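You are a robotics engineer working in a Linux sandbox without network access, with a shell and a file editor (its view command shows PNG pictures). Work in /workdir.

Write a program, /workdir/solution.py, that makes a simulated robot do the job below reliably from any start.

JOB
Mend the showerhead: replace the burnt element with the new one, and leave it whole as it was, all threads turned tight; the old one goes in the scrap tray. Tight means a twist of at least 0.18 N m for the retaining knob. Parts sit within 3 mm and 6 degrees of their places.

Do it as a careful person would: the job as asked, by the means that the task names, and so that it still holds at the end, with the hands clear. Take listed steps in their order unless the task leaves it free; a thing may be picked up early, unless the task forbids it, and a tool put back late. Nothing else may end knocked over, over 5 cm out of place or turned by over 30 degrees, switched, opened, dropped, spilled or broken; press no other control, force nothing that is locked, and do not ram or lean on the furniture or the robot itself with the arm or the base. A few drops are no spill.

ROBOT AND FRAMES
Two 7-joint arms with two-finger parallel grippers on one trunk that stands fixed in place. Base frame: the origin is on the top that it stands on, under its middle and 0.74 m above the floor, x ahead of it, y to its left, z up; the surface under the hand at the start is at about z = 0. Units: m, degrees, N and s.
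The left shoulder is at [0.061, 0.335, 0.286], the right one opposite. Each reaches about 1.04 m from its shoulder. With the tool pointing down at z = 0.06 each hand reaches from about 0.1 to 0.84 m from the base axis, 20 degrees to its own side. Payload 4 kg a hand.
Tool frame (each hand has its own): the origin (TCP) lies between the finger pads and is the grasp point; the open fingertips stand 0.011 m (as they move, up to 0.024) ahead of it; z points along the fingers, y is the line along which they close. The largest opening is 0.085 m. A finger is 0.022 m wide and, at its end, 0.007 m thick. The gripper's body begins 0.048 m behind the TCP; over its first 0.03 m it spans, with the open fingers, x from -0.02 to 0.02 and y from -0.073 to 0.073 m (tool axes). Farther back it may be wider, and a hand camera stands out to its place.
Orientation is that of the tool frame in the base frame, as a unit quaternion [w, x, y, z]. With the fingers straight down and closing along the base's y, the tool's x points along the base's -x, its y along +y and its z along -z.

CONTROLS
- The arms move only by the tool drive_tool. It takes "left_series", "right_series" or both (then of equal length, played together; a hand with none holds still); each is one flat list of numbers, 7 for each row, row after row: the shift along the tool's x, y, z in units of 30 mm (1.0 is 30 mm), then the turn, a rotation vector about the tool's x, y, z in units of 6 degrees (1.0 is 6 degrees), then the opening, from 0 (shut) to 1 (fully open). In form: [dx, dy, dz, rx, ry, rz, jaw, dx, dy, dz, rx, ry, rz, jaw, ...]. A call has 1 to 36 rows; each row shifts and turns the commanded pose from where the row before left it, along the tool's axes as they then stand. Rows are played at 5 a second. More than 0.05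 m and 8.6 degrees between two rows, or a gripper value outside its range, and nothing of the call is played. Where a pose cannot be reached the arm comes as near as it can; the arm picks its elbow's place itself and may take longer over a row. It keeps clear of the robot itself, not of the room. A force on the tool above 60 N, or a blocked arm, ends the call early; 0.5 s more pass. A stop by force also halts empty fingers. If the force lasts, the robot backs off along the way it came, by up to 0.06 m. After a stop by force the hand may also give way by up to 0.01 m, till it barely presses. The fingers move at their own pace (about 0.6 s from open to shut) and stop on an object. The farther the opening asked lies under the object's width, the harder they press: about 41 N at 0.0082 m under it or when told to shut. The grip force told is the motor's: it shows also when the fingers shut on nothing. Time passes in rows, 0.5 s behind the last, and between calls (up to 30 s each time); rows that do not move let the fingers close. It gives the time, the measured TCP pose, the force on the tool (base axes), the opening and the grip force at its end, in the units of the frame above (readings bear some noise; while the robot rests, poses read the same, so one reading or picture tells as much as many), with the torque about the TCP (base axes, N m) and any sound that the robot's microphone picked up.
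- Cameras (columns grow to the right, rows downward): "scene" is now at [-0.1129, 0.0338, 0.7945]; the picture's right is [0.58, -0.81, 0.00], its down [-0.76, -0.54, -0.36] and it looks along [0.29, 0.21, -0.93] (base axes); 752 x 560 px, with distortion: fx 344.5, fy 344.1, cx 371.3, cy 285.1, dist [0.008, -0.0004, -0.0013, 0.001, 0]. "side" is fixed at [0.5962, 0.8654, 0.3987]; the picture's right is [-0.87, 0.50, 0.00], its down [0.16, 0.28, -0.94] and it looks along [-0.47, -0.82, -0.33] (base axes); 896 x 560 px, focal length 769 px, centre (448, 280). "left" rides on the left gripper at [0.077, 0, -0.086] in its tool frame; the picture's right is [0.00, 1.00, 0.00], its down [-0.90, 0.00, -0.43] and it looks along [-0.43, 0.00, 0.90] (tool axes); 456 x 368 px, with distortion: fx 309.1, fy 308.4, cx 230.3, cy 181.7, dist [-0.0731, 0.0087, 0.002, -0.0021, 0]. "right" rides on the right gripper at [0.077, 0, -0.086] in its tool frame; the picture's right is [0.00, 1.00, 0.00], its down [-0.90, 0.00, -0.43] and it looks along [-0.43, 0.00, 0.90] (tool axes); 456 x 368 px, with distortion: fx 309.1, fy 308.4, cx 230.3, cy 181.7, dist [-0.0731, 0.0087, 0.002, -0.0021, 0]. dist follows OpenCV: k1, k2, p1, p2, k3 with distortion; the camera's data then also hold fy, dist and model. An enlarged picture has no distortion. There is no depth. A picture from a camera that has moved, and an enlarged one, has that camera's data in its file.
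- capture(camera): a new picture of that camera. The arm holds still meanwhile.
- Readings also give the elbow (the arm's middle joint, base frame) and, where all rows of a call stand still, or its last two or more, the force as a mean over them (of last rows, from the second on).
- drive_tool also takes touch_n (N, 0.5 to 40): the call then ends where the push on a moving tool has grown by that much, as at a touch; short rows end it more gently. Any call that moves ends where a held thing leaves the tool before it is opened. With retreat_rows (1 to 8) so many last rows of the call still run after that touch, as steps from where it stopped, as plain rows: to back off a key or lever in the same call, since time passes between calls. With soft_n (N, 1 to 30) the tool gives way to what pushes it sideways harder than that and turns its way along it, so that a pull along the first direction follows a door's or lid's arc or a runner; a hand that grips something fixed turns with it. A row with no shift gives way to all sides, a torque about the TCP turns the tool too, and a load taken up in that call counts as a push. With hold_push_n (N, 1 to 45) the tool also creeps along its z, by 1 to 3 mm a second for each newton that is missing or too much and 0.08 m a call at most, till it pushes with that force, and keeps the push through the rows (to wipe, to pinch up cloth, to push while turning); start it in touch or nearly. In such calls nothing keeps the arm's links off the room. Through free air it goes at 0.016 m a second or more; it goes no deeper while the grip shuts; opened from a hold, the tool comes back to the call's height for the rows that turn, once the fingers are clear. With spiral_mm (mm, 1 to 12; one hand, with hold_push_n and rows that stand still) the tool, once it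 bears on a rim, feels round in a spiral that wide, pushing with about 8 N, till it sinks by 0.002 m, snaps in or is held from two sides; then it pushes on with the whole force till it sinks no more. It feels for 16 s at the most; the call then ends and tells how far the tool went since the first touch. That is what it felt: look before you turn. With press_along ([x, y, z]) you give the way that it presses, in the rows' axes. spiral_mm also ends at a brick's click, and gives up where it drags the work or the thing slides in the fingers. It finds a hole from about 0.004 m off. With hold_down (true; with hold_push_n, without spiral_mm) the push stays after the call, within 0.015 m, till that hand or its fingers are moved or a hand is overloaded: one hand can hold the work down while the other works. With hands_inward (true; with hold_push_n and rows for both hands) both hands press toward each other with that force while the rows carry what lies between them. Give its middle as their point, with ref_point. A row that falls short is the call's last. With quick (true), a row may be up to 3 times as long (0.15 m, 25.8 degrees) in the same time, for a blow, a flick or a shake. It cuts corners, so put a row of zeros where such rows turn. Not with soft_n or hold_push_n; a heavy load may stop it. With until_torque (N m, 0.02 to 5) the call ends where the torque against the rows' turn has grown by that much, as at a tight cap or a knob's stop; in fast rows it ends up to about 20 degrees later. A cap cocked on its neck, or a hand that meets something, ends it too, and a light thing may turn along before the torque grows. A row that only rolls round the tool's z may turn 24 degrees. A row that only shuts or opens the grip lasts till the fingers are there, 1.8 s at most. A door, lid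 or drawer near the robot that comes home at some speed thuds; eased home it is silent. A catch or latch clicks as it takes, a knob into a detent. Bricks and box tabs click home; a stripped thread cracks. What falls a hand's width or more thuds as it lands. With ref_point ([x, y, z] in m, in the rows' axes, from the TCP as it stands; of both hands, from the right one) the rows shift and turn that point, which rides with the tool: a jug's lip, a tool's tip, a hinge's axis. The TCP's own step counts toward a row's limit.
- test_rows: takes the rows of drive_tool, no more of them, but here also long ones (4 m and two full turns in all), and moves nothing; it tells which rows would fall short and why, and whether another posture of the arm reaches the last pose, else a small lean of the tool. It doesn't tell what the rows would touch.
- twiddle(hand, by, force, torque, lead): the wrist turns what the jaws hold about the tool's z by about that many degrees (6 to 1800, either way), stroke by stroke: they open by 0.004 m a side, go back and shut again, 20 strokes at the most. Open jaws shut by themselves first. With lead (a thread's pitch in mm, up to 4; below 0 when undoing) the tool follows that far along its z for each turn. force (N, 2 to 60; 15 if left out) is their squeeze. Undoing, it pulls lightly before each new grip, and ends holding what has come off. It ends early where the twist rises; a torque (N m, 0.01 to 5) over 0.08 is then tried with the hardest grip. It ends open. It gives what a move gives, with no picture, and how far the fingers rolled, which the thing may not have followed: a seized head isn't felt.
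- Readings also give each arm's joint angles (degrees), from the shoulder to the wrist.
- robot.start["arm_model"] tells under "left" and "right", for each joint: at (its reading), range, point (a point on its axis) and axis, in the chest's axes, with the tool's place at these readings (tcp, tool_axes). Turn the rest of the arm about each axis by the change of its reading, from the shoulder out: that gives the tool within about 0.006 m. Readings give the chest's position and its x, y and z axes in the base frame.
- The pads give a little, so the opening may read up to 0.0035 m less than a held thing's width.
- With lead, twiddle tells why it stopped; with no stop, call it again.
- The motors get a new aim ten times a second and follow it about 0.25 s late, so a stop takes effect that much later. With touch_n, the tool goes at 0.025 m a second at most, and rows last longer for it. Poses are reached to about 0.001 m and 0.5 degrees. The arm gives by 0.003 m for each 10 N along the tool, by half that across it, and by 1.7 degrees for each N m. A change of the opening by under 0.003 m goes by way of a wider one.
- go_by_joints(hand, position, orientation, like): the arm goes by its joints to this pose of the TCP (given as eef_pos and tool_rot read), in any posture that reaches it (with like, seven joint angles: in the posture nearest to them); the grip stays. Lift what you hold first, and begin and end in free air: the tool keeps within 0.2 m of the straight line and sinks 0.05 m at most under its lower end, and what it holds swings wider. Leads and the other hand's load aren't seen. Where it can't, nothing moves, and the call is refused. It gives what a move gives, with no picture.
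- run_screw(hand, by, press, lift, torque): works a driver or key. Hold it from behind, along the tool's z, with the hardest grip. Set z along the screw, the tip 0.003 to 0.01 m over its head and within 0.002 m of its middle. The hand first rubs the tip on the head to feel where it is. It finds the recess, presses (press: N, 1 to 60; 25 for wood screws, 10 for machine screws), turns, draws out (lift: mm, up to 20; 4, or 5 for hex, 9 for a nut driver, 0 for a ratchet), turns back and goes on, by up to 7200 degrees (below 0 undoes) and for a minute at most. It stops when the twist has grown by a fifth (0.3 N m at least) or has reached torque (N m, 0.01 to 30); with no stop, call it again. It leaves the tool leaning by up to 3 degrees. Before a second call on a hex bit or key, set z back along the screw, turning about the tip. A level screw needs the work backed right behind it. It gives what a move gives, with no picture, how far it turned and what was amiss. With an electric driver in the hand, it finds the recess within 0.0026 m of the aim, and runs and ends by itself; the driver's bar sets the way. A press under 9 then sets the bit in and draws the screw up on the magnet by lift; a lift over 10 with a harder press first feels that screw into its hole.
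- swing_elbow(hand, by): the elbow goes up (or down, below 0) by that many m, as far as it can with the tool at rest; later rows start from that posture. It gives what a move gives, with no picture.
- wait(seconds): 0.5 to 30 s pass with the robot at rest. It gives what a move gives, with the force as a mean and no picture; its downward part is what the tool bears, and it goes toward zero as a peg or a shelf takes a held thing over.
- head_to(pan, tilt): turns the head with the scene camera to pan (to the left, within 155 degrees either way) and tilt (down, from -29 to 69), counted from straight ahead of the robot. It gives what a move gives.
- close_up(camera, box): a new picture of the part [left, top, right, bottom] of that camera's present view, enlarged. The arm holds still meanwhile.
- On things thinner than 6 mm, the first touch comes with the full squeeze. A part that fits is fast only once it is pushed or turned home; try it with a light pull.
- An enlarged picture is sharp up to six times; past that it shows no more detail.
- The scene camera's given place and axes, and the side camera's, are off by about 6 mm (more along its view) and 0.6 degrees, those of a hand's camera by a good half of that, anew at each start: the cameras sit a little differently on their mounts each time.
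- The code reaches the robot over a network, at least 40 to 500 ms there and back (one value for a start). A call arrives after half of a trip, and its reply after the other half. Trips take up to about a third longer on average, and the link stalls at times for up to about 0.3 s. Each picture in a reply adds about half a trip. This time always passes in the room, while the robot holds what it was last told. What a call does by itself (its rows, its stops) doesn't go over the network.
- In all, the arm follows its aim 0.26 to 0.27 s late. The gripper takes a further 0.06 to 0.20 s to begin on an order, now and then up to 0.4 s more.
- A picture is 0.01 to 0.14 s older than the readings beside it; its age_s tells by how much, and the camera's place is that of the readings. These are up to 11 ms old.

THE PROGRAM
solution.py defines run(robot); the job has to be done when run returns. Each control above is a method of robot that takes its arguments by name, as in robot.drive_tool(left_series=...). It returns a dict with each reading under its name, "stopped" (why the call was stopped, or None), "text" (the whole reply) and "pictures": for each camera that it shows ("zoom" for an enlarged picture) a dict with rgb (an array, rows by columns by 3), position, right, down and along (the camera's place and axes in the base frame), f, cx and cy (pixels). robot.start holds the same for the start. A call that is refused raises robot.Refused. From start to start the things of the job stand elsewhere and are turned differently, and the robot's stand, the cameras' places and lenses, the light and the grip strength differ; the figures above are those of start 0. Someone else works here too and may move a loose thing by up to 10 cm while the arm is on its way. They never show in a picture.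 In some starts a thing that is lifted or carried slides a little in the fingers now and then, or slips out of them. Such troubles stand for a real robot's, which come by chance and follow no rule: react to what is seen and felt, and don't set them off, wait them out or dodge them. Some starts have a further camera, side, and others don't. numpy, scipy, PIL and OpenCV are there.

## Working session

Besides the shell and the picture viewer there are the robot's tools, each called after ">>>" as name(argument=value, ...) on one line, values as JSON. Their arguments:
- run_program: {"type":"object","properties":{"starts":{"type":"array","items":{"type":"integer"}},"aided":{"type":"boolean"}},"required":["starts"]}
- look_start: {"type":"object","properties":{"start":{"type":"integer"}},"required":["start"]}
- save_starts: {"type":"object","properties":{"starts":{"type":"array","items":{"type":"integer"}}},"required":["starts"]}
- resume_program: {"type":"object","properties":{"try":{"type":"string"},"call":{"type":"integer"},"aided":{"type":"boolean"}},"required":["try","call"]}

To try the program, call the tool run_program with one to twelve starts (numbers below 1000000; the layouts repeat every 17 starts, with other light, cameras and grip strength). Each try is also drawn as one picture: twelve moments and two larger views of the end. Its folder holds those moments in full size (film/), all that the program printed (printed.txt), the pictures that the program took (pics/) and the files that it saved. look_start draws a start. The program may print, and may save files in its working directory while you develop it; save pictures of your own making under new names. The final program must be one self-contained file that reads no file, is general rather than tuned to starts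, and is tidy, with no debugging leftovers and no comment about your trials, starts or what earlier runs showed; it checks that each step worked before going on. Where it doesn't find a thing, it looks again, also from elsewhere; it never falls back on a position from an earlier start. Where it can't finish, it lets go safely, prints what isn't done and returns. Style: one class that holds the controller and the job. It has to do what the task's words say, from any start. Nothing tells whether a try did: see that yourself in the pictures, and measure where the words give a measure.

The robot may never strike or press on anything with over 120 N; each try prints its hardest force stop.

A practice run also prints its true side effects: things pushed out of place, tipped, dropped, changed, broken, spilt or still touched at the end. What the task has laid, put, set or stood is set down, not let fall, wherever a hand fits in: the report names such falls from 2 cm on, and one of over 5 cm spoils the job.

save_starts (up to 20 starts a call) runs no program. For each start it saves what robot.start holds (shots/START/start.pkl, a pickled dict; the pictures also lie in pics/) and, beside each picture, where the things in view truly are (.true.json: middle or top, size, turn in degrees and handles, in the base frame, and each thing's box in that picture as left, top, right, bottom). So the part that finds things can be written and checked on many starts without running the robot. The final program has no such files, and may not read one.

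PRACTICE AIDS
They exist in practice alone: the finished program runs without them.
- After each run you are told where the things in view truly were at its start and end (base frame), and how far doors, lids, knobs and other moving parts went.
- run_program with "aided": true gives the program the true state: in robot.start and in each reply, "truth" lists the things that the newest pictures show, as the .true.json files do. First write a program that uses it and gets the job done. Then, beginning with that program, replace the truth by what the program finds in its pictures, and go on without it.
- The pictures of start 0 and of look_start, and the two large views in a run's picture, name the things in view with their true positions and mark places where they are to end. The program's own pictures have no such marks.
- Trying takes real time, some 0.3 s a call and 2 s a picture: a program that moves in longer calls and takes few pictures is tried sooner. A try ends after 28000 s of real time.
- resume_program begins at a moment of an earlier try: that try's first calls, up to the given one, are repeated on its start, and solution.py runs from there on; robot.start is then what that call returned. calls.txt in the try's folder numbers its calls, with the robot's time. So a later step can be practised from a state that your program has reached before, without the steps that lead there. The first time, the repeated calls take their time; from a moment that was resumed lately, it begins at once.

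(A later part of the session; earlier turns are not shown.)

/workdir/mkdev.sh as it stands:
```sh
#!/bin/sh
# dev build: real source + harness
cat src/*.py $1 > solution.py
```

```bash
cd /workdir && cat src/e_find.py src/f_look.py
```

```text
    # ------------------------------------------------------------ finding things

    @staticmethod
    def chroma(view):
        """The logs of red and of blue over green, and that of green."""
        return np.dstack([view.log[..., ::2] - view.log[..., 1:2], view.log[..., 1]])

    def learn_table_colour(self, hand, views):
        """The table's colour in this hand's camera: the most common one on the plane of the table."""
        points = self.grid(0.4, 0.01)
        points = points[points[:, 0] > 0.0]
        samples = np.vstack([
            self.sample(self.chroma(view), self.project(view, points[self.visible(view, points, self.fingers(view))]))
            for view in views])
        counts, reds, blues = np.histogram2d(*samples.T[:2], bins=np.arange(-1.0, 1.0, 0.03))
        red, blue = np.unravel_index(ndimage.gaussian_filter(counts, 1.0).argmax(), counts.shape)
        near = np.linalg.norm(samples[:, :2] - [reds[red], blues[blue]] - 0.015, axis=1) < 0.1
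        self.table_colour[hand] = np.median(samples[near], axis=0)

    def coloured(self, view, colour):
        """A picture that is 1 where the view has this colour."""
        *middle, tolerance, darkest, lightest = COLOURS[colour]
        shades = self.chroma(view) - self.table_colour[view.hand]
        return ((np.linalg.norm(shades[..., :2] - middle, axis=2) < tolerance)
                & (shades[..., 2] > darkest) & (shades[..., 2] < lightest)).astype(np.float32)

    def seat(self, name, rod=None):
        """Where the foot of the body or of a part is when it sits on the showerhead."""
        return np.r_[(self.rod if rod is None else rod)[:2], 0.0 if name == "body" else PARTS[name].seat]

    def held_pose(self, hand):
        """The foot and the axis of what a hand holds."""
        tcp, tool = self.measured(hand)
        return tcp + tool @ self.held[hand].foot, tool @ self.held[hand].axis

    def hiders(self, hand, name, foot):
        """The solids that may hide a thing at this place from a hand's camera."""
        held = self.held[hand]
        solids = self.solids(held.name, *self.held_pose(hand)) if held else []
        solids += [(np.r_[arm.base, 0.0], UP, 0.3, 0.046) for arm in self.arms.values()]
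        rod = foot if name in ("body", "pipe", *self.stack) else self.rod
        for other in ("body", *self.stack) if rod is not None else ():
            solids += self.solids(other, self.seat(other, rod)) if other != name else []
        return solids

    def face_points(self, name):
        height, inner, outer = SHAPES[name].face
        return np.array([[*(self.heading(30.0 * k) * (outer if k % 2 else inner)), height] for k in range(12)])

    def has_colour(self, view, name, foot):
        points = foot + self.face_points(name)
        points = points[self.visible(view, points, [*self.fingers(view), *self.hiders(view.hand, name, foot)])]
        colour = self.sample(self.coloured(view, SHAPES[name].colour), self.project(view, points))
        return len(points) >= 3 and colour.mean() > 0.45

    def confirm(self, view, name, foot, reach, rises=None):
        """The fit of an upright thing that is expected within reach of a place, if it is there; else None."""
        rises = rises or ([0.0] if view.hand in self.mount else CAMERA_DOUBT)
        found = self.fit_standing(view, name, foot, reach, self.hiders(view.hand, name, foot), rises)
        good = found.score > GOOD_FIT and found.points >= 25 and self.has_colour(view, name, found.foot)
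        return found if good else None

    def foot_on_rod(self, view, name):
        """Where the foot of a part on the rod is, at its seat or above it; None if it is not there."""
        foot, hiders = self.seat(name), self.hiders(view.hand, name, self.rod)
        shift, _ = self.search(view, name, foot, UP, np.arange(-0.003, 0.016, 0.0005)[:, None] * UP, hiders)
        found = self.fit(view, name, foot + shift, UP, np.eye(3, 6) * [[0.0005], [0.0005], [0.005]], hiders)
        return found.foot if found.score > GOOD_FIT and self.has_colour(view, name, found.foot) else None

    def find(self, view, name, height):
        """The best fit of an upright thing with its foot at this height, anywhere in the picture; else None."""
        shape, (rows, columns) = SHAPES[name], view.rgb.shape[:2]
        pixels = np.mgrid[0:columns:2, 0:rows:2].reshape(2, -1).T
        feet = self.on_plane(view, pixels, (height + shape.face[0]) * UP) - shape.face[0] * UP
        possible = (np.abs(feet[:, 0] - 0.3) < 0.35) & (np.abs(feet[:, 1]) < 0.62)
        taken = [(place, PARTS[other].radius) for other, place in self.loose.items() if other != name]
        taken += [(POST_BALLS[0], 0.05), *((arm.base, 0.05) for arm in self.arms.values())]
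        if self.rod is not None and name not in ("body", *self.stack):
            taken.append((self.rod, 0.055))
        for place, radius in taken:
            possible &= np.linalg.norm(feet[:, :2] - place[:2], axis=1) > radius
        feet = feet[possible]
        colour = self.sample(self.coloured(view, shape.colour), self.project(view, feet[:, None] + self.face_points(name)))
        feet = feet[colour.mean(1) > 0.5]
        if len(feet) == 0:
            return None
        circle = np.array([[*self.heading(angle), 0.0] for angle in np.arange(0.0, 360.0, 18.0)])
        rings = [z * UP + radius * circle for z, radius in shape.rings if z > shape.face[0] - 0.006]
        ways = np.tile(np.cross(UP, circle), (len(rings), 1))
        scores = self.edge_support(view, feet[:, None] + np.vstack(rings), ways).mean(1)
        fits = []
        while scores.max() > 0.15 and len(fits) < 4:
            foot = feet[scores.argmax()]
            scores[np.linalg.norm(feet - foot, axis=1) < 0.012] = 0.0
            fits.append(self.confirm(view, name, foot, 0.004, CAMERA_DOUBT[1:4]))
        return max(filter(None, fits), key=self.merit, default=None)

    def fit_pipe(self, view, rod):
        """The direction in which the pipe leaves the showerhead, and the merit of that fit."""
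        foot, hiders = np.r_[rod[:2], PIPE_HEIGHT], self.hiders(view.hand, "pipe", rod)
        pale, blocking = self.coloured(view, "pale"), [*hiders, *self.fingers(view)]

        def stripe(angle):
            along, aside = np.r_[self.heading(angle), 0.0], np.r_[self.heading(angle + 90.0), 0.0]
            points = foot + np.linspace(0.07, 0.115, 8)[:, None, None] * along + np.outer([-0.02, -0.008, 0.008, 0.02], aside)
            shown = self.visible(view, points.reshape(-1, 3), blocking).reshape(-1, 4)
            return (self.sample(pale, self.project(view, points)) * shown * [-1, 1, 1, -1]).sum()

        def support(angle):
            return self.edge_support(view, *self.outline(view, "pipe", foot, np.r_[self.heading(angle), 0.0], hiders)).sum()

        rough = max(range(-180, 180, 3), key=stripe)
        if stripe(rough) < 3.0:
            return rough, 0.0
        angle = max(rough + np.arange(-5.0, 5.1, 0.7), key=support)
        freedom = [[0, 0, 0, 0, 0, 0.05], [0.001, 0, 0, 0, 0, 0], [0, 0.001, 0, 0, 0, 0]]
        found = self.fit(view, "pipe", foot, np.r_[self.heading(angle), 0.0], freedom, hiders)
        return self.bearing(found.foot[:2] + 0.1 * found.axis[:2] - rod[:2]), self.merit(found)

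    def find_tray(self, view, colour):
        """The cells of the map that a tray of this colour covers, as far as the picture shows it; else None."""
        points = np.dstack([self.map_points(), np.full(MAP_SHAPE, TRAY_HEIGHT / 2.0)])
        cells = self.sample(self.coloured(view, colour), self.project(view, points)) > 0.5
        labels, count = ndimage.label(ndimage.binary_opening(cells, iterations=2))
        if count == 0:
            return None
        hull = cv2.convexHull(np.argwhere(labels == np.bincount(labels[labels > 0]).argmax())[:, ::-1].astype(np.int32))
        short, long = sorted(MAP_CELL * np.array(cv2.minAreaRect(hull)[1]))
        return cv2.fillConvexPoly(np.zeros(MAP_SHAPE, np.uint8), hull, 1) > 0 if 0.06 < short and long < 0.19 else None

    # -------------------------------------------------------- filling in the map

    def unhidden(self, view):
        """A picture that is 0 where the hand and the things with known places cover the table."""
        solids = self.fingers(view) + self.hiders(view.hand, None, None)
        if self.rod is not None:
            solids += self.solids("pipe", np.r_[self.rod, PIPE_HEIGHT], np.r_[self.heading(self.pipe), 0.0])
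        for name, place in self.loose.items():
            solids += self.solids(name, place)
        mask = np.ones(view.rgb.shape[:2], np.float32)
        angles = np.linspace(0.0, 2.0 * np.pi, 16, endpoint=False)[:, None]
        for foot, axis, length, radius in solids:
            first, second = self.across(axis)
            ring = foot + (radius + 0.01) * (np.cos(angles) * first + np.sin(angles) * second)
            pixels = self.project(view, np.vstack([ring - 0.005 * axis, ring + (length + 0.01) * axis]))
            cv2.fillConvexPoly(mask, cv2.convexHull(np.clip(pixels, -1e4, 1e4).astype(np.int32)), 0.0)
        return mask

    def strange_cells(self, view):
        """The cells, apart from those round the showerhead, where a picture shows neither table nor a known thing."""
        strange = cv2.erode(1.0 - self.coloured(view, "nearly table"), np.ones((4, 4))) * self.unhidden(view)
        cells = self.sample(strange, self.project(view, np.dstack([self.map_points(), np.zeros(MAP_SHAPE)]))) > 0.5
        from_rod, from_pipe = self.showerhead_distance()
        return cells & (from_rod > 0.085) & (from_pipe > 0.045)

    def add_to_map(self, view):
        """Where a picture shows the bare table, nothing stands anywhere along the line of sight."""
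        bare = cv2.erode(self.coloured(view, "table"), np.ones((5, 5))) * self.unhidden(view)
        for level, height in enumerate(OPEN_LEVELS):
            pixels = self.project(view, np.dstack([self.map_points(), np.full(MAP_SHAPE, height)]))
            self.open_at[level] |= self.sample(bare, pixels) > 0.5
        self.covered |= self.strange_cells(view)
        for colour in ("red", "yellow"):
            cells = self.find_tray(view, colour)
            if cells is not None:
                self.in_tray |= cells
        self.open_at[0] &= ~self.in_tray
        self.update_ground()

    def update_ground(self):
        """Heights from the lines of sight. What ends the bare table ahead, like the leaflet, rises from its edge."""
        carved = np.where(self.open_at.any(0), OPEN_LEVELS[self.open_at.argmax(0)], CLUTTER_HEIGHT) * self.covered
        ahead = self.map_points()[..., 0]
        edge = np.maximum((ahead * ndimage.binary_opening(self.open_at[0], np.ones((1, 7)))).max(0), LEAFLET_FROM)
        self.ground = np.maximum(carved, np.minimum(LEAFLET_SLOPE * (ahead - edge), LEAFLET_HEIGHT))
        near_tray = ndimage.binary_dilation(self.in_tray, iterations=3)
        self.ground[near_tray] = np.minimum(self.ground[near_tray], TRAY_HEIGHT)
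        self.ground[self.in_tray] = TRAY_HEIGHT

    # --------------------------------------------------------------- calibration

    def fit_mount(self, hand, views, name, foot):
        """The correction of a camera's place with which its pictures of one thing agree; None if they don't."""
        mount, doubt = np.zeros(6), np.array([0.0035, 0.0035, 0.006] + [0.006] * 3 + [0.02] * 2)

        def errors(unknowns):
            changes, columns = unknowns * doubt, [unknowns * 0.3]
            for view, scale, points, normals, targets, weights in sights:
                self.remount(view, changes[:6])
                misses = ((self.project(view, foot + np.r_[changes[6:], 0.0] + points) - targets) * normals).sum(1)
                columns.append(np.arcsinh(misses * scale / 0.0002) * np.sqrt(8.0 * weights / weights.sum()))
            return np.concatenate(columns)

        for reach, rises in ((0.018, CAMERA_DOUBT), (0.003, [0.0])):
            fits = [(view, self.confirm(view, name, foot, reach, rises)) for view in views]
            fits = [(view, found) for view, found in fits if found and found.score > SURE_FIT - 0.05]
            if len(fits) < 3:
                return None
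            sights = []
            for view, found in fits:
                points, *rest = self.matches(view, name, found.foot, UP, self.hiders(hand, name, found.foot), 0.0006)
                sights.append((view, np.linalg.norm(found.foot - view.origin) / view.focal[0], points - found.foot, *rest))
            changes = optimize.least_squares(errors, np.r_[mount, 0.0, 0.0] / doubt).x * doubt
            mount, foot = changes[:6], foot + np.r_[changes[6:], 0.0]
            for view in views:
                self.remount(view, mount)
        return mount if max(np.linalg.norm(found.foot - foot) for _, found in fits) < 0.0015 else None

    def fit_held(self, hand):
        """See how the part sits between the fingers. Tell whether it was seen."""
        held = self.held[hand]
        part, (foot, axis), (tcp, tool) = PARTS[held.name], self.held_pose(hand), self.measured(hand)
        view = self.close_up(hand, foot + part.height / 2.0 * axis, part.radius + 0.022)
        shifts = self.grid(0.016, 0.001, tool[:, 0], tool[:, 2])
        sliding = np.c_[(tool * [0.005, 0.0005, 0.005]).T, np.zeros((3, 3))]
        tipping = np.vstack([sliding, np.r_[np.zeros(3), 0.03 * tool[:, 1]]])
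        fits = []
        for lean in HELD_LEANS[:1] if held.name == "knob" else HELD_LEANS:
            leaning = self.turn(np.radians(lean) * tool[:, 1]) @ axis
            lowered = foot + part.height * (axis - leaning)
            shift, _ = self.search(view, held.name, lowered, leaning, shifts)
            found = self.fit(view, held.name, lowered + shift, leaning, tipping if lean else sliding)
            fits.append((found.score - (TILT_DOUBT + 0.003 * abs(lean) if lean else 0.0), found))
        found = max(fits, key=lambda fit: fit[0])[1]
        if found.score > GOOD_FIT:
            held.foot, held.axis = tool.T @ (found.foot - tcp), tool.T @ found.axis
        return found.score > GOOD_FIT

    # ------------------------------------------------------------------- looking

    def look_around(self, hand, poses):
        """Pictures from a hand's place of rest and from those of the poses that it can reach."""
        self.go_to_rest(OTHER[hand])
        self.go_to_rest(hand)
        yield self.capture(hand)
        for x, y, z, turn, tilt in poses:
            pose = np.array([x, y * SIDE[hand], z, 180.0 + turn * SIDE[hand], tilt])
            way = self.route(hand, pose, pose)
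            if way is not None:
                self.drive(hand, way + [pose])
                yield self.capture(hand)

    def look_again(self, hand):
        """Pictures from where the hand is, from higher up, and then from all over the table."""
        yield self.capture(hand)
        start = self.aim[hand]
        for aside in (0.0, 0.08, -0.08):
            pose = self.raised(start + np.r_[aside * self.heading(start[3] + 90.0), 0.0, 0.0, -start[4]], 0.33)
            way = self.route(hand, pose, pose)
            if way is not None:
                self.drive(hand, way + [pose])
                yield self.capture(hand)
        for poses in SURVEYS:
            for looker in (hand, OTHER[hand]):
                yield from self.look_around(looker, poses)

    def find_showerhead(self, view):
        """The merit of the fit, the place of the rod and the direction of the pipe; else None."""
        name = self.top_shape()
        if "knob" in self.stack:
            knob = self.find(view, "knob", PARTS["knob"].seat)
            found = knob and self.confirm(view, name, self.seat(name, knob.foot), 0.012)
        else:
            found = self.find(view, name, self.seat(name)[2])
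        if not found or found.score < SURE_FIT:
            return None
        pipe, merit = self.fit_pipe(view, found.foot)
        return (self.merit(found) + merit, found.foot[:2], pipe) if merit > 0.1 else None

    def find_loose(self, view, name):
        """The fit of a part that stands on the table or in a tray; else None."""
        found = self.find(view, name, TRAY_FLOOR / 2.0)
        if not found or found.score < SURE_FIT:
            return None
        found.foot[2] = TRAY_FLOOR / 2.0
        return found

    def find_scrap_tray(self, view):
        cells = self.find_tray(view, "red")
        return cells if cells is not None and self.depth(cells).max() > 0.042 else None

    def shows_scrap(self, view):
        """Whether a picture shows the scrap tray with something in it as dark and as large as the burnt element."""
        tray = self.find_scrap_tray(view)
        if tray is None:
            return False
        inside = self.map_points()[self.depth(tray) > 0.008]
        points = np.c_[inside, np.full(len(inside), TRAY_HEIGHT)]
        points = points[self.visible(view, points, self.fingers(view))]
        return np.sum(self.sample(self.coloured(view, "dark"), self.project(view, points)) > 0.5) > 15

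    def survey(self):
        """Find the showerhead, the new element and the scrap tray, and map the table."""
        for hand in HANDS:
            self.move_to_height(hand, max(self.aim[hand][2], 0.36))
        for hand in sorted(HANDS, key=lambda hand: -SIDE[hand] * self.aim[hand][1]):
            self.go_to_rest(hand)
        views = []
        for poses in SURVEYS:
            for hand in HANDS:
                views += self.look_around(hand, poses)
                self.learn_table_colour(hand, [view for view in views if view.hand == hand])
            heads = list(filter(None, map(self.find_showerhead, views)))
            if heads:
                _, self.rod, self.pipe = max(heads, key=lambda head: head[0])
                self.found_at = self.rod
            elements = list(filter(None, (self.find_loose(view, "new element") for view in views)))
            trays = [cells for cells in map(self.find_scrap_tray, views) if cells is not None]
            if heads and elements and trays:
                self.loose["new element"] = max(elements, key=self.merit).foot
                self.tray = max(trays, key=np.sum)
                for view in views:
                    self.add_to_map(view)
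                return
        things = (("the showerhead", heads), ("the new element", elements), ("the scrap tray", trays))
        raise RuntimeError(" and ".join(name for name, found in things if not found) + " could not be found")

    def search_for(self, hand, name, finder):
        """What the finder makes of the first picture that shows the thing."""
        for view in self.look_again(hand):
            found = finder(view)
            if found is not None:
                return found
        raise RuntimeError(f"the {name} could not be found")

    def calibrate(self, hand, name, foot):
        """Look at a thing from two heights and several sides, to learn where the camera sits on the hand."""
        start, views = self.aim[hand], []
        middle, radius = foot + SHAPES[name].face[0] * UP, max(radius for _, radius in SHAPES[name].rings) + 0.018
        for rise, turn in ((0.06, 0.0), (0.0, 0.0), (0.0, 64.0), (0.0, -64.0)):
            for share in (1.0, 0.5):
                pose = start + share * np.array([0.0, 0.0, rise, turn, 0.0])
                way = self.route(hand, pose, pose)
                if way is not None:
                    self.drive(hand, way + [pose])
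                    views.append(self.close_up(hand, middle, radius))
                    break
        self.travel(hand, start)
        mount = self.fit_mount(hand, views, name, foot)
        if mount is not None:
            self.mount[hand] = mount

    def top_shape(self):
        return "rose" if "rose" in self.stack else "body"

    def measure_rod(self, radius=0.07):
        """Measure the rod's place from where the worker is. Give the picture, or None if the rod is not there."""
        name = self.top_shape()
        view = self.close_up(self.worker, np.r_[self.rod, SHAPES[name].face[0] + self.seat(name)[2]], radius)
        found = self.confirm(view, name, self.seat(name), 0.016)
        if found:
            self.rod = found.foot[:2]
        return view if found else None

    def follow_showerhead(self):
        _, self.rod, self.pipe = self.search_for(self.worker, "showerhead", self.find_showerhead)
        self.found_at = self.rod

    def hover_pose(self):
        """The pose in which the worker hovers over the rod."""
        pose = self.over_rod(self.worker, self.rod_yaw)
        if pose is None:
            hand, self.worker = self.worker, None
            raise RuntimeError(f"the {hand} hand can not get at the showerhead")
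        self.rod_yaw = pose[3]
        return self.raised(pose, self.hover_height(self.worker))

    def hover_height(self, hand):
        return max(HOVER_HEIGHT, self.travel_height(hand))

    def view_showerhead(self):
        """Bring the worker over the showerhead and measure it. A wide load stays aside, out of the camera's way."""
        hand = self.worker
        radius = PARTS[self.held[hand].name].radius if self.held[hand] else 0.0
        for _ in range(3):
            self.go_to_rest(OTHER[hand])
            hover = self.hover_pose()
            aside = hover + np.r_[(radius + 0.015) * self.heading(hover[3]), 0.0, 0.0, 0.0]
            if radius < 0.03 or not self.try_travel(hand, aside, hover):
                self.travel(hand, hover, self.raised(hover, PARTS["new element"].seat + PARTS["new element"].grip))
            if not self.measure_rod():
                self.follow_showerhead()
            elif hand in self.mount:
                return
            else:
                self.calibrate(hand, self.top_shape(), self.seat(self.top_shape()))
        raise RuntimeError("the showerhead could not be measured")

    def find_on_rod(self, name):
        """Look for a part on the rod, from other sides too if need be. Give its foot, or None."""
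        hand, part = self.worker, PARTS[name]
        self.go_to_rest(OTHER[hand])
        for turn in (60.0, -120.0, 60.0):
            self.travel(hand, self.hover_pose())
            self.measure_rod()
            foot = self.foot_on_rod(self.close_up(hand, self.seat(name) + part.height * UP, part.radius + 0.015), name)
            if foot is not None:
                return foot
            self.rod_yaw += turn
        return None

    def find_lost(self):
        """Look for the part that has left the fingers: first on the rod, and then on the table."""
        hand, name = self.lost
        self.stack += [] if name in self.stack else [name]
        if self.find_on_rod(name) is None:
            self.stack.remove(name)
            self.loose[name] = self.search_for(hand, name, partial(self.find_loose, name=name)).foot
        self.lost = None

    def view_pipe(self):
        """Measure the showerhead with its pipe from above, and end over the rod with the elbow up."""
        hand = self.worker
        for _ in range(3):
            self.go_to_rest(OTHER[hand])
            hover = self.hover_pose()
            high = self.raised(hover + np.r_[0.04 * self.heading(self.pipe), 0.0, 0.0, 0.0], 0.27)
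            if not self.travel_by_joints(hand, high, hover, ELBOW_CHOICES):
                self.travel(hand, high, hover)
            view = self.measure_rod(radius=0.13)
            pipe, merit = self.fit_pipe(view, self.rod) if view else (None, 0.0)
            if merit > 0.1:
                self.pipe = pipe
                return self.view_showerhead()
            self.follow_showerhead()
        raise RuntimeError("the showerhead's pipe could not be measured")

    def is_bare(self, hand, place, radius):
        """Look at the table round a place, and enter in the map what stands there."""
        distance = np.linalg.norm(self.map_points() - place[:2], axis=-1)
        taken = self.strange_cells(self.capture(hand)) & (distance < radius + 0.03)
        self.open_at &= ~taken
        self.covered |= taken
        self.update_ground()
        return np.sum(taken & (distance < radius)) < 3
```

```bash
cd /workdir && cat src/g_handle.py
```

```text
    # ---------------------------------------------------------- handling the parts

    def grip_height(self, name, tilt):
        """The TCP's height over a part's foot; a leaning hand reaches deeper."""
        return PARTS[name].grip - 0.00023 * abs(tilt)

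    def open_for(self, name):
        return (PARTS[name].width + FINGER_ROOM) / FULL_OPENING

    def holds(self, hand, name):
        return abs(self.state[hand + "_width"] - PARTS[name].width) < 0.0045

    def grasp(self, hand, name, foot):
        """Come down on a part, as the hand is now turned, and shut the fingers on it."""
        yaw, tilt = self.aim[hand][3:]
        pose = np.r_[foot + self.grip_height(name, tilt) * UP, yaw, tilt]
        self.jaw[hand] = self.open_for(name)
        over_rod = ROD_TOP + TIP_AHEAD + 0.004 if name in self.stack else 0.0
        self.ease_down(hand, self.raised(pose, max(pose[2] + 0.028, over_rod)))
        if self.move(hand, pose, step=0.005, touch_n=6.0) and self.aim[hand][2] > pose[2] + 0.002:
            raise RuntimeError(f"the fingers met something on the way down to the {name}")
        self.set_jaw(hand, 0.0)
        if not self.holds(hand, name):
            self.set_jaw(hand, PARTS[name].width + FINGER_ROOM)
            raise RuntimeError(f"the fingers missed the {name}")
        tcp, tool = self.measured(hand)
        self.held[hand] = SimpleNamespace(name=name, foot=tool.T @ (foot - tcp) * [1.0, 0.0, 1.0],
                                          axis=self.tool_axes(pose).T @ UP)

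    def let_go(self, hand):
        """Open the fingers, and tell where the part's foot stands."""
        foot = self.held_pose(hand)[0]
        name, self.held[hand] = self.held[hand].name, None
        self.set_jaw(hand, PARTS[name].width + FINGER_ROOM)
        return foot

    def upright_tilt(self, hand):
        """The hand's tilt at which what it holds stands upright."""
        axis = self.held[hand].axis
        return np.degrees(np.arctan2(axis[0], -axis[2]))

    def carrying_pose(self, hand, foot, yaw, lean=0.0):
        """The pose in which the held part has its foot at this place."""
        pose = np.array([0.0, 0.0, 0.0, yaw, self.upright_tilt(hand) + lean])
        pose[:3] = foot - self.tool_axes(pose) @ self.held[hand].foot
        return pose

    def lower(self, hand, pose, slowly_from):
        """Lower the held part to the pose, slowly from this far above. Tell how much higher it came to rest."""
        self.ease_down(hand, self.raised(pose, pose[2] + slowly_from))
        self.move(hand, self.raised(pose, pose[2] - 0.006), step=0.004, touch_n=4.0)
        return self.measured(hand)[0][2] - pose[2]

    def set_down(self, hand, place, yaw, lean=0.0):
        """Stand the held part on a place. If it comes to rest too high, as on some other thing, keep it and tell False."""
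        name = self.held[hand].name
        leeway = 0.005 if hand in self.mount and self.fit_held(hand) else MOST_SLIDE
        foot = place + PARTS[name].radius * np.sin(np.radians(abs(lean))) * UP
        if self.lower(hand, self.carrying_pose(hand, foot, yaw, lean), 0.025) > leeway:
            return False
        self.loose[name] = np.r_[self.let_go(hand)[:2], place[2]]
        return True

    def lift(self, hand, foot_height):
        rise = foot_height - self.held_pose(hand)[0][2]
        self.move_to_height(hand, self.aim[hand][2] + max(rise, 0.0), step=0.008)

    def reach_for(self, hand, name, tilts):
        """The cost and the pose for grasping a loose part; else None."""
        foot = self.loose[name]
        like = self.parked_yaw.get((hand, name))
        choices = [choice for tilt in tilts
                   for choice in self.pose_choices(hand, foot, foot[2] + self.grip_height(name, tilt), like, [tilt])]
        return (self.best_pose(hand, choices, self.room([name]))
                or self.best_pose(hand, [(cost + 2.0, pose) for cost, pose in choices], self.room([name, "clutter"])))

    def hover_over(self, hand, name, pose):
        """Go over a loose part, so low that a leaning hand's camera has it in view. Give its fit, or None."""
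        foot, part = self.loose[name], PARTS[name]
        in_view = pose[2] + 0.06 / max(np.sin(np.radians(-pose[4])), 0.1)
        self.go_to_rest(OTHER[hand])
        self.travel(hand, self.raised(pose, min(HOVER_HEIGHT, in_view)), pose)
        view = self.close_up(hand, foot + part.height * UP, part.radius + 0.03)
        return self.confirm(view, name, foot, 0.016, [-0.001, 0.001] if hand in self.mount else None)

    def pick_up(self, hand, name, pose):
        """Look at a loose part and take it, unless it turns out to be elsewhere."""
        expected, found = self.loose[name], self.hover_over(hand, name, pose)
        if found and hand not in self.mount:
            self.calibrate(hand, name, np.r_[found.foot[:2], expected[2]])
            found = self.hover_over(hand, name, pose)
        if not found:
            found = self.search_for(hand, name, partial(self.find_loose, name=name))
            self.loose[name] = found.foot
            if np.linalg.norm(found.foot[:2] - expected[:2]) > 0.008:
                return
            found = self.hover_over(hand, name, pose) or found
        foot = np.r_[found.foot[:2], np.clip(found.foot[2], 0.0, TRAY_FLOOR)]
        self.grasp(hand, name, foot)
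        del self.loose[name]
        self.lift(hand, foot[2] + 0.03)

    def fetch(self, hand, name):
        """Take a loose part with the hand upright. One that can't be had so is first put on a free place."""
        for _ in range(5):
            if self.held[OTHER[hand]]:
                self.park(OTHER[hand], taker=hand)
            if self.held[hand] and (self.held[hand].name != name or abs(self.upright_tilt(hand)) > MOST_TILT):
                self.park(hand, taker=hand)
            if self.held[hand]:
                return
            upright = self.reach_for(hand, name, [0.0])
            options = [(upright[0] - 1.5, hand, upright[1])] if upright else []
            if not upright or upright[0] > 1.5:
                for helper, extra in ((hand, 0.0), (OTHER[hand], 1.0)):
                    found = self.reach_for(helper, name, GRASP_TILTS)
                    options += [(found[0] + extra, helper, found[1])] if found else []
            if not options:
                raise RuntimeError(f"neither hand can get at the {name}")
            _, helper, pose = min(options, key=lambda option: option[0])
            self.pick_up(helper, name, pose)
        raise RuntimeError(f"the {name} could not be picked up")

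    def free_place(self, hand, taker):
        """The pose for setting the held part on the bare table, clear of the holder's way and where taker gets at it."""
        name, points, room = self.held[hand].name, self.map_points(), self.room()
        part, tilt = PARTS[name], self.upright_tilt(hand)
        spare = self.depth(self.open_at[0] & (self.heights() == 0.0)) - part.radius
        from_rod, from_way = self.showerhead_distance(HOLDER_WAY)
        cost = 3.0 * from_rod + 50.0 * (np.maximum(0.028 - spare, 0.0) + np.maximum(0.075 + part.radius - from_way, 0.0))
        cost += 10.0 * spare
        cost[(spare < 0.01) | (from_way < 0.035 + part.radius) | (points[..., 0] < 0.02 + part.radius)] = np.inf
        if "new element" in self.loose:
            cost[np.linalg.norm(points - self.loose["new element"][:2], axis=-1) < 0.06 + part.radius] = np.inf
        best = (np.inf, None)
        while cost.min() < best[0]:
            cell = np.unravel_index(cost.argmin(), MAP_SHAPE)
            place, place_cost = points[cell], cost[cell]
            cost[np.linalg.norm(points - place, axis=-1) < 0.025] = np.inf
            found = self.best_pose(hand, self.pose_choices(hand, place, self.grip_height(name, tilt), None, [tilt]), room)
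            taken = found and (found if (taker, tilt) == (hand, 0.0) else self.best_pose(
                taker, self.pose_choices(taker, place, part.grip), room))
            if taken and place_cost + taken[0] + found[0] - abs(tilt) / 15.0 < best[0]:
                best = (place_cost + taken[0] + found[0] - abs(tilt) / 15.0, found[1])
        if best[1] is None:
            raise RuntimeError(f"there is no free place for the {name}")
        return best[1]

    def park(self, hand, taker):
        """Set the held part down on a free place."""
        name = self.held[hand].name
        for _ in range(4):
            pose = self.free_place(hand, taker)
            place = np.r_[pose[:2], 0.0]
            self.go_to_rest(OTHER[hand])
            self.travel(hand, self.raised(pose, self.hover_height(hand)), pose)
            if not self.is_bare(hand, place, PARTS[name].radius + 0.005):
                continue
            if self.set_down(hand, place, pose[3]):
                self.parked_yaw[hand, name] = pose[3]
                return
            self.open_at[0] &= np.linalg.norm(self.map_points() - place[:2], axis=-1) > PARTS[name].radius
        raise RuntimeError(f"the {name} could not be set down")

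    def reach_tray(self, hand):
        """The cost and the pose for standing the burnt element in the scrap tray; else None."""
        depth = self.depth(self.tray)
        height = TRAY_FLOOR + PARTS["burnt element"].grip
        cells = [cell for cell in map(tuple, np.argwhere(depth > min(0.04, depth.max() - 0.008))) if not np.any(np.mod(cell, 2))]
        choices = [(cost + 30.0 * (depth.max() - depth[cell]), pose) for cell in cells[::len(cells) // 12 + 1]
                   for cost, pose in self.pose_choices(hand, self.map_points()[cell], height, None, TRAY_TILTS)[::2]]
        return self.best_pose(hand, choices, self.room(["burnt element"]))

    # ----------------------------------------------------------- holding the pipe

    def shift_showerhead(self):
        """Slide the showerhead by its top part to the place nearby where the hands have the most room."""
        hand, name = self.worker, self.stack[-1]
        from_rod, from_pipe = self.showerhead_distance()
        outline, room = self.map_points()[(from_rod < 0.055) | (from_pipe < 0.015)], self.room(["showerhead"])[0]
        goals = [self.found_at + MOST_SHIFT * self.heading(angle) for angle in range(0, 360, 30)]
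        merits = [self.room_merit(goal, {}) if room[self.map_cells(outline + goal - self.rod)].min() > 0.005 else -np.inf
                  for goal in goals]
        if max(merits) > -np.inf:
            self.view_showerhead()
            self.grasp(hand, name, self.seat(name))
            self.move(hand, self.aim[hand] + np.r_[goals[np.argmax(merits)] - self.rod, 0.0, 0.0, 0.0], step=0.004, touch_n=15.0)
            self.rod = self.let_go(hand)[:2]

    def make_room(self):
        """Clear the loose parts from the holder's way; if they are not what hinders, shift the showerhead."""
        hand, from_way = self.worker, self.showerhead_distance(HOLDER_WAY)[1]
        if self.room_merit(self.rod, self.loose) > -np.inf:
            return
        if self.held[hand]:
            self.park(hand, taker=hand)
        if self.room_merit(self.rod, {}) == -np.inf:
            return self.shift_showerhead()
        for name in sorted(self.loose, key=lambda name: from_way[self.map_cells(self.loose[name])] - PARTS[name].radius):
            if name != "burnt element" and self.room_merit(self.rod, self.loose) == -np.inf:
                self.fetch(hand, name)
                self.park(hand, taker=hand)

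    def hold_pipe(self):
        """Take the pipe with the other hand while the worker waits over the rod."""
        hand, holder = self.worker, OTHER[self.worker]
        self.view_pipe()
        plan = self.plan_hold(hand, self.joints(hand), self.aim[hand])
        if plan is None:
            self.make_room()
            self.worker = None
            raise RuntimeError("the hands have no room to work at the showerhead together")
        self.move(hand, np.r_[self.rod, HOVER_HEIGHT, plan.wait_yaw, 0.0])
        self.jaw[holder] = PIPE_OPENING / FULL_OPENING
        planned, grip = self.rod, self.pipe_pose(plan.lean)
        plan.retreat = self.pipe_pose(plan.lean, PIPE_APPROACH)
        if not self.travel_by_joints(holder, plan.retreat, grip, [plan.elbow_out]):
            raise RuntimeError(f"the {holder} hand has no free way to the pipe")
        self.hold = plan
        if not self.measure_rod() or np.linalg.norm(self.rod - planned) > 0.004:
            raise RuntimeError("the showerhead has been moved")
        self.move(holder, self.pipe_pose(plan.lean, 0.04))
        if self.move(holder, grip, step=0.006, touch_n=6.0):
            raise RuntimeError("the fingers met something on the way to the pipe")
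        if abs(self.set_jaw(holder, 0.0) - PIPE_WIDTH) > 0.004:
            raise RuntimeError("the fingers missed the pipe")
        view = self.measure_rod()
        if not view:
            raise RuntimeError("the showerhead could not be measured")
        return view

    def release_pipe(self):
        """Raise the worker to where it waits, and take the holder away."""
        hand, holder = OTHER[self.hold.holder], self.hold.holder
        waiting = np.r_[self.aim[hand][:3], self.hold.wait_yaw, self.aim[hand][4]]
        self.move(hand, waiting)
        self.move_to_height(hand, max(waiting[2], self.hover_height(hand)), step=0.03)
        self.set_jaw(holder, PIPE_OPENING)
        self.move(holder, self.hold.retreat, step=0.03)
        self.hold = None
        self.go_to_rest(holder)

    # ------------------------------------------------------------------ the knob

    def grasp_knob(self, view):
        """Take the knob where the picture shows it on its thread. Give its place."""
        foot = self.foot_on_rod(view, "knob")
        if foot is None:
            raise RuntimeError("the knob is not on the rod")
        foot[2] = np.clip(foot[2], PARTS["knob"].seat, THREAD_START)
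        self.grasp(self.worker, "knob", foot)
        self.held[self.worker].foot = PARTS["knob"].grip * UP
        return foot

    def turn_knob(self, foot, yaw, step=ROLL_STEP, **options):
        """Turn the held knob along its thread. Give its new place, and whether the torque ended the turn."""
        hand = self.worker
        start = self.aim[hand][3]
        yaws = np.linspace(start, yaw, 1 + int(np.ceil(abs(yaw - start) / step - 1e-6)))
        follow = self.carrying_pose(hand, foot + PITCH * (yaw - start) / 360.0 * UP, yaw)
        stopped = self.drive(hand, [*(self.carrying_pose(hand, foot, turned) for turned in yaws), follow], **options)
        return foot + PITCH * (self.aim[hand][3] - start) / 360.0 * UP, stopped

    def regrip_knob(self, foot, yaw):
        """Open the fingers, roll the hand to this yaw and take the knob again, in its middle."""
        hand, grip = self.worker, PARTS["knob"].grip
        start = np.r_[foot + grip * UP, self.aim[hand][3], 0.0]
        roll = [self.aim[hand], *self.line(self.aim[hand], start), start,
                *self.line(start, np.r_[start[:3], yaw, 0.0], turn=ROLL_STEP)]
        self.held[hand] = None
        self.drive(hand, roll + roll[-1:] * 2, [self.open_for("knob")] * len(roll) + [0.0] * 2)
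        if not self.holds(hand, "knob"):
            raise RuntimeError("the fingers missed the knob")
        self.held[hand] = SimpleNamespace(name="knob", foot=grip * UP, axis=-UP)

    def knob_is_on_thread(self):
        """Try the held knob with a light pull."""
        hand = self.worker
        rest = self.aim[hand]
        for rise in (0.002, 0.004):
            self.drive(hand, [self.raised(rest, rest[2] + rise)] * 3)
            pull = -self.mean_force(hand)[2]
            if pull > 3.0:
                break
        self.drive(hand, [rest])
        return pull > 3.0

    def lift_knob(self):
        """Lift the held knob off the rod if its thread lets it go. Tell whether it is off."""
        hand = self.worker
        rest = self.aim[hand]
        if self.knob_is_on_thread() or self.move_to_height(hand, rest[2] + 0.016, step=0.003, touch_n=5.0):
            self.move(hand, rest, step=0.004)
            return False
        return True

    def tighten_knob(self, foot):
        """Turn the seated knob on, slowly, as far as the pads take it along. Tell whether its twist is that of a tight one."""
        hand, (low, high) = self.worker, self.hold.stroke
        if self.aim[hand][3] < low + 3.0 * LAST_TURN:
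            self.regrip_knob(foot, min(low + 5.0 * LAST_TURN, high))
        twists = []
        for _ in range(3):
            self.drive(hand, self.line(self.aim[hand], self.aim[hand] - [0.0, 0.0, 0.0, LAST_TURN, 0.0], turn=4.0))
            twists.append(self.state[hand + "_ft_torque"][2])
        return np.median(twists) >= TIGHT_TORQUE

    def try_thread(self, place, yaw):
        """Set the held knob on the rod at this place and turn it under a light push. Tell whether the thread took."""
        hand, foot = self.worker, np.r_[place, THREAD_START]
        rest = self.lower(hand, self.carrying_pose(hand, foot, yaw), 0.014)
        pressed = max(min(rest - 0.0015, -0.001), rest - 0.005)
        self.turn_knob(foot + pressed * UP, yaw - THREAD_TURN, step=8.0)
        self.move_to_height(hand, self.measured(hand)[0][2])
        if self.knob_is_on_thread():
            return True
        self.lift(hand, THREAD_START + 0.014)
        return False

    def start_thread(self):
        """Get the held knob onto its thread, trying round the rod's middle if need be."""
        hand = self.worker
        yaw = max(self.hold.wait_yaw, self.hold.stroke[0] + THREAD_TURN)
        for radius, count in THREAD_SEARCHES:
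            self.move(hand, np.r_[self.rod, HOVER_HEIGHT, yaw, 0.0], step=0.008, still=1)
            self.measure_rod()
            self.fit_held(hand)
            places = [self.rod] + [self.rod + radius * self.heading(yaw + 360.0 * k / count) for k in range(count)]
            if any(self.try_thread(place, yaw) for place in places):
                return
        raise RuntimeError("the knob did not take on the thread")
```

```bash
cd /workdir && cat src/h_job.py; ./mkdev.sh d1.py; python -c "import ast;ast.parse(open('solution.py').read())"
```

```text
    # ------------------------------------------------------------------- the job

    def choose_worker(self):
        """The worker is the hand that leaves the other the most room and best reaches the parts and the tray."""
        merits = {}
        for hand in HANDS:
            if self.over_rod(hand) is not None:
                errands = [self.reach_tray(hand)] + [self.reach_for(hand, name, [0.0]) for name in self.loose]
                merits[hand] = max(self.hold_merit(hand), -10.0) - sum(0.1 * found[0] if found else 0.6 for found in errands)
        if not merits:
            raise RuntimeError("neither hand can get at the showerhead")
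        self.worker, self.rod_yaw = max(merits, key=merits.get), None

    def unscrew_knob(self):
        hand = self.worker
        if "knob" in self.stack:
            foot = self.grasp_knob(self.hold_pipe())
            low, high = self.hold.stroke
            while True:
                foot, _ = self.turn_knob(foot, high)
                if foot[2] > PARTS["knob"].seat + 0.005 and self.lift_knob():
                    break
                if foot[2] > ROD_TOP + 0.002:
                    raise RuntimeError("the knob does not come off")
                self.regrip_knob(foot, low)
            self.stack.remove("knob")
            self.release_pipe()
        if self.held[hand]:
            self.park(hand, taker=hand)

    def take_off(self, name):
        hand = self.worker
        if name in self.stack:
            self.view_showerhead()
            self.grasp(hand, name, self.seat(name))
            self.lift(hand, ROD_TOP + 0.008)
            self.stack.remove(name)
        if self.held[hand]:
            self.park(hand, taker=hand)

    def pull_element(self):
        hand, name = self.worker, "burnt element"
        if name in self.stack:
            self.hold_pipe()
            self.grasp(hand, name, self.seat(name))
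            self.move_to_height(hand, self.aim[hand][2] + 0.012, step=0.002)
            self.lift(hand, ROD_TOP + 0.008)
            self.stack.remove(name)
            self.release_pipe()

    def scrap_element(self):
        name = "burnt element"
        self.pull_element()
        for _ in range(4):
            for hand in (self.worker, OTHER[self.worker]):
                found = self.reach_tray(hand)
                if found:
                    break
            else:
                raise RuntimeError("neither hand can get at the scrap tray")
            self.fetch(hand, name)
            pose = found[1]
            self.travel(hand, self.raised(pose, self.hover_height(hand)), pose)
            tray = self.find_scrap_tray(self.capture(hand))
            if tray is None or self.depth(tray)[self.map_cells(pose)] < 0.03:
                self.tray = self.search_for(hand, "scrap tray", self.find_scrap_tray)
                self.in_tray |= self.tray
                self.update_ground()
                continue
            if self.set_down(hand, np.r_[pose[:2], TRAY_FLOOR], *pose[3:]):
                self.move_to_height(hand, HOVER_HEIGHT, step=0.03, still=1)
                if not self.shows_scrap(self.capture(hand)):
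                    raise RuntimeError("the burnt element is not to be seen in the scrap tray")
                return
        raise RuntimeError("the burnt element could not be set down in the scrap tray")

    def slide_onto_rod(self, name):
        """Lower the held part over the rod. If it comes to rest on the rod's tip, try again, also beside its middle."""
        hand = self.worker
        for aside in ROD_SEARCH:
            self.view_showerhead()
            self.fit_held(hand)
            pose = self.carrying_pose(hand, self.seat(name, self.rod + aside), self.rod_yaw)
            if self.lower(hand, pose, ROD_TOP + 0.018 - PARTS[name].seat) < MOST_SLIDE:
                return
            self.lift(hand, ROD_TOP + 0.018)
        raise RuntimeError(f"the {name} did not go onto the rod")

    def push_home(self):
        """Press the held element into its catch."""
        self.move_to_height(self.worker, self.aim[self.worker][2] - 0.012, step=0.002, touch_n=20.0)

    def put_on(self, name):
        if name not in self.stack:
            self.fetch(self.worker, name)
            self.slide_onto_rod(name)
            self.stack.append(name)
            if name == "new element":
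                self.push_home()
            self.let_go(self.worker)
        self.check_seat(name)

    def check_seat(self, name):
        """See that the part sits in its place. If it is too high, an element is pressed again and a cover taken off."""
        hand, foot = self.worker, self.find_on_rod(name)
        if foot is None:
            self.stack.remove(name)
            self.lost = (hand, name)
            raise RuntimeError(f"the {name} is not to be seen on the rod")
        if foot[2] - PARTS[name].seat < (KNOB_TOLERANCE if name == "knob" else SEAT_TOLERANCE):
            return
        if name == "new element":
            self.grasp(hand, name, foot)
            self.push_home()
        elif name in COVERS:
            self.grasp(hand, name, foot)
            self.lift(hand, ROD_TOP + 0.018)
            self.stack.remove(name)
        raise RuntimeError(f"the {name} does not sit in its place")

    def screw_knob(self):
        hand = self.worker
        if "knob" not in self.stack:
            self.fetch(hand, "knob")
        view = self.hold_pipe()
        if "knob" in self.stack:
            foot = self.grasp_knob(view)
        else:
            self.start_thread()
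            self.stack.append("knob")
            foot = np.r_[self.rod, THREAD_START]
        low, high = self.hold.stroke
        turned, tight = 0.0, False
        while not tight:
            if turned > MOST_TURNS * 360.0:
                raise RuntimeError("the knob does not become tight")
            foot[2] = max(foot[2], PARTS["knob"].seat)
            self.regrip_knob(foot, high)
            foot, stopped = self.turn_knob(foot, low, until_torque=SEATING_TORQUE)
            tight = stopped and self.tighten_knob(foot)
            turned += max(high - self.aim[hand][3], 3.0 * LAST_TURN)
        self.let_go(hand)
        self.release_pipe()
        self.check_seat("knob")

    def rise(self, hand):
        """Take a hand up to where it hovers. If the other arm is in its way, it steps aside."""
        height = max(self.aim[hand][2], self.hover_height(hand))
        if not self.attempt(partial(self.move_to_height, hand, height, step=0.01)) and "out of reach" in self.state["text"]:
            away = self.heading(self.bearing(self.aim[hand][:2] - self.arms[OTHER[hand]].base))
            self.move(hand, self.aim[hand] + np.r_[0.03 * away, 0.0, 0.0, 0.0], step=0.01)
            self.move_to_height(hand, height, step=0.01)

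    def recover(self):
        """Get the hands into free air. What is on the rod stays there."""
        for hand in HANDS:
            held = self.held[hand]
            if held and (held.name in self.stack or not self.holds(hand, held.name)):
                self.let_go(hand)
                if held.name not in self.stack:
                    self.lost = (hand, held.name)
        if self.hold:
            hand = OTHER[self.hold.holder]
            if not self.held[hand]:
                self.set_jaw(hand, PARTS["knob"].width + FINGER_ROOM)
            self.move_to_height(hand, max(self.aim[hand][2], ROD_TOP + 0.012 + PARTS["knob"].grip), step=0.008)
            self.release_pipe()
        for hand in HANDS:
            self.rise(hand)

    def withdraw(self):
        """Set down what is still held, and take both hands away."""
        for hand in HANDS:
            if self.held[hand]:
                self.park(hand, taker=hand)
        for hand in HANDS:
            self.go_to_rest(hand)

    def steps(self):
        return [("find the showerhead, the new element and the scrap tray", self.survey),
                ("unscrew the knob", self.unscrew_knob),
                *((f"take off the {name}", partial(self.take_off, name)) for name in COVERS),
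                ("move the burnt element to the scrap tray", self.scrap_element),
                *((f"put on the {name}", partial(self.put_on, name)) for name in ("new element", *COVERS[::-1])),
                ("screw the knob tight", self.screw_knob)]

    def attempt(self, action):
        """Do something; if it goes wrong, say why and tell False."""
        try:
            action()
            return True
        except (RuntimeError, self.robot.Refused) as trouble:
            print(f"Trouble: {trouble}.")
            return False

    def get_ready(self):
        if self.worker is None and self.tray is not None:
            self.choose_worker()
        if self.lost:
            self.find_lost()

    def do_step(self, action):
        for _ in range(TRIES):
            if self.attempt(self.get_ready) and self.attempt(action):
                return True
            self.attempt(self.recover)
        return False

    def mend(self):
        steps = self.steps()
        while steps and self.do_step(steps[0][1]):
            steps.pop(0)
        self.attempt(self.withdraw)
        print("Not done: " + "; ".join(words for words, _ in steps) + "." if steps else "The showerhead is mended.")


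def run(robot):
    Mender(robot).mend()
```

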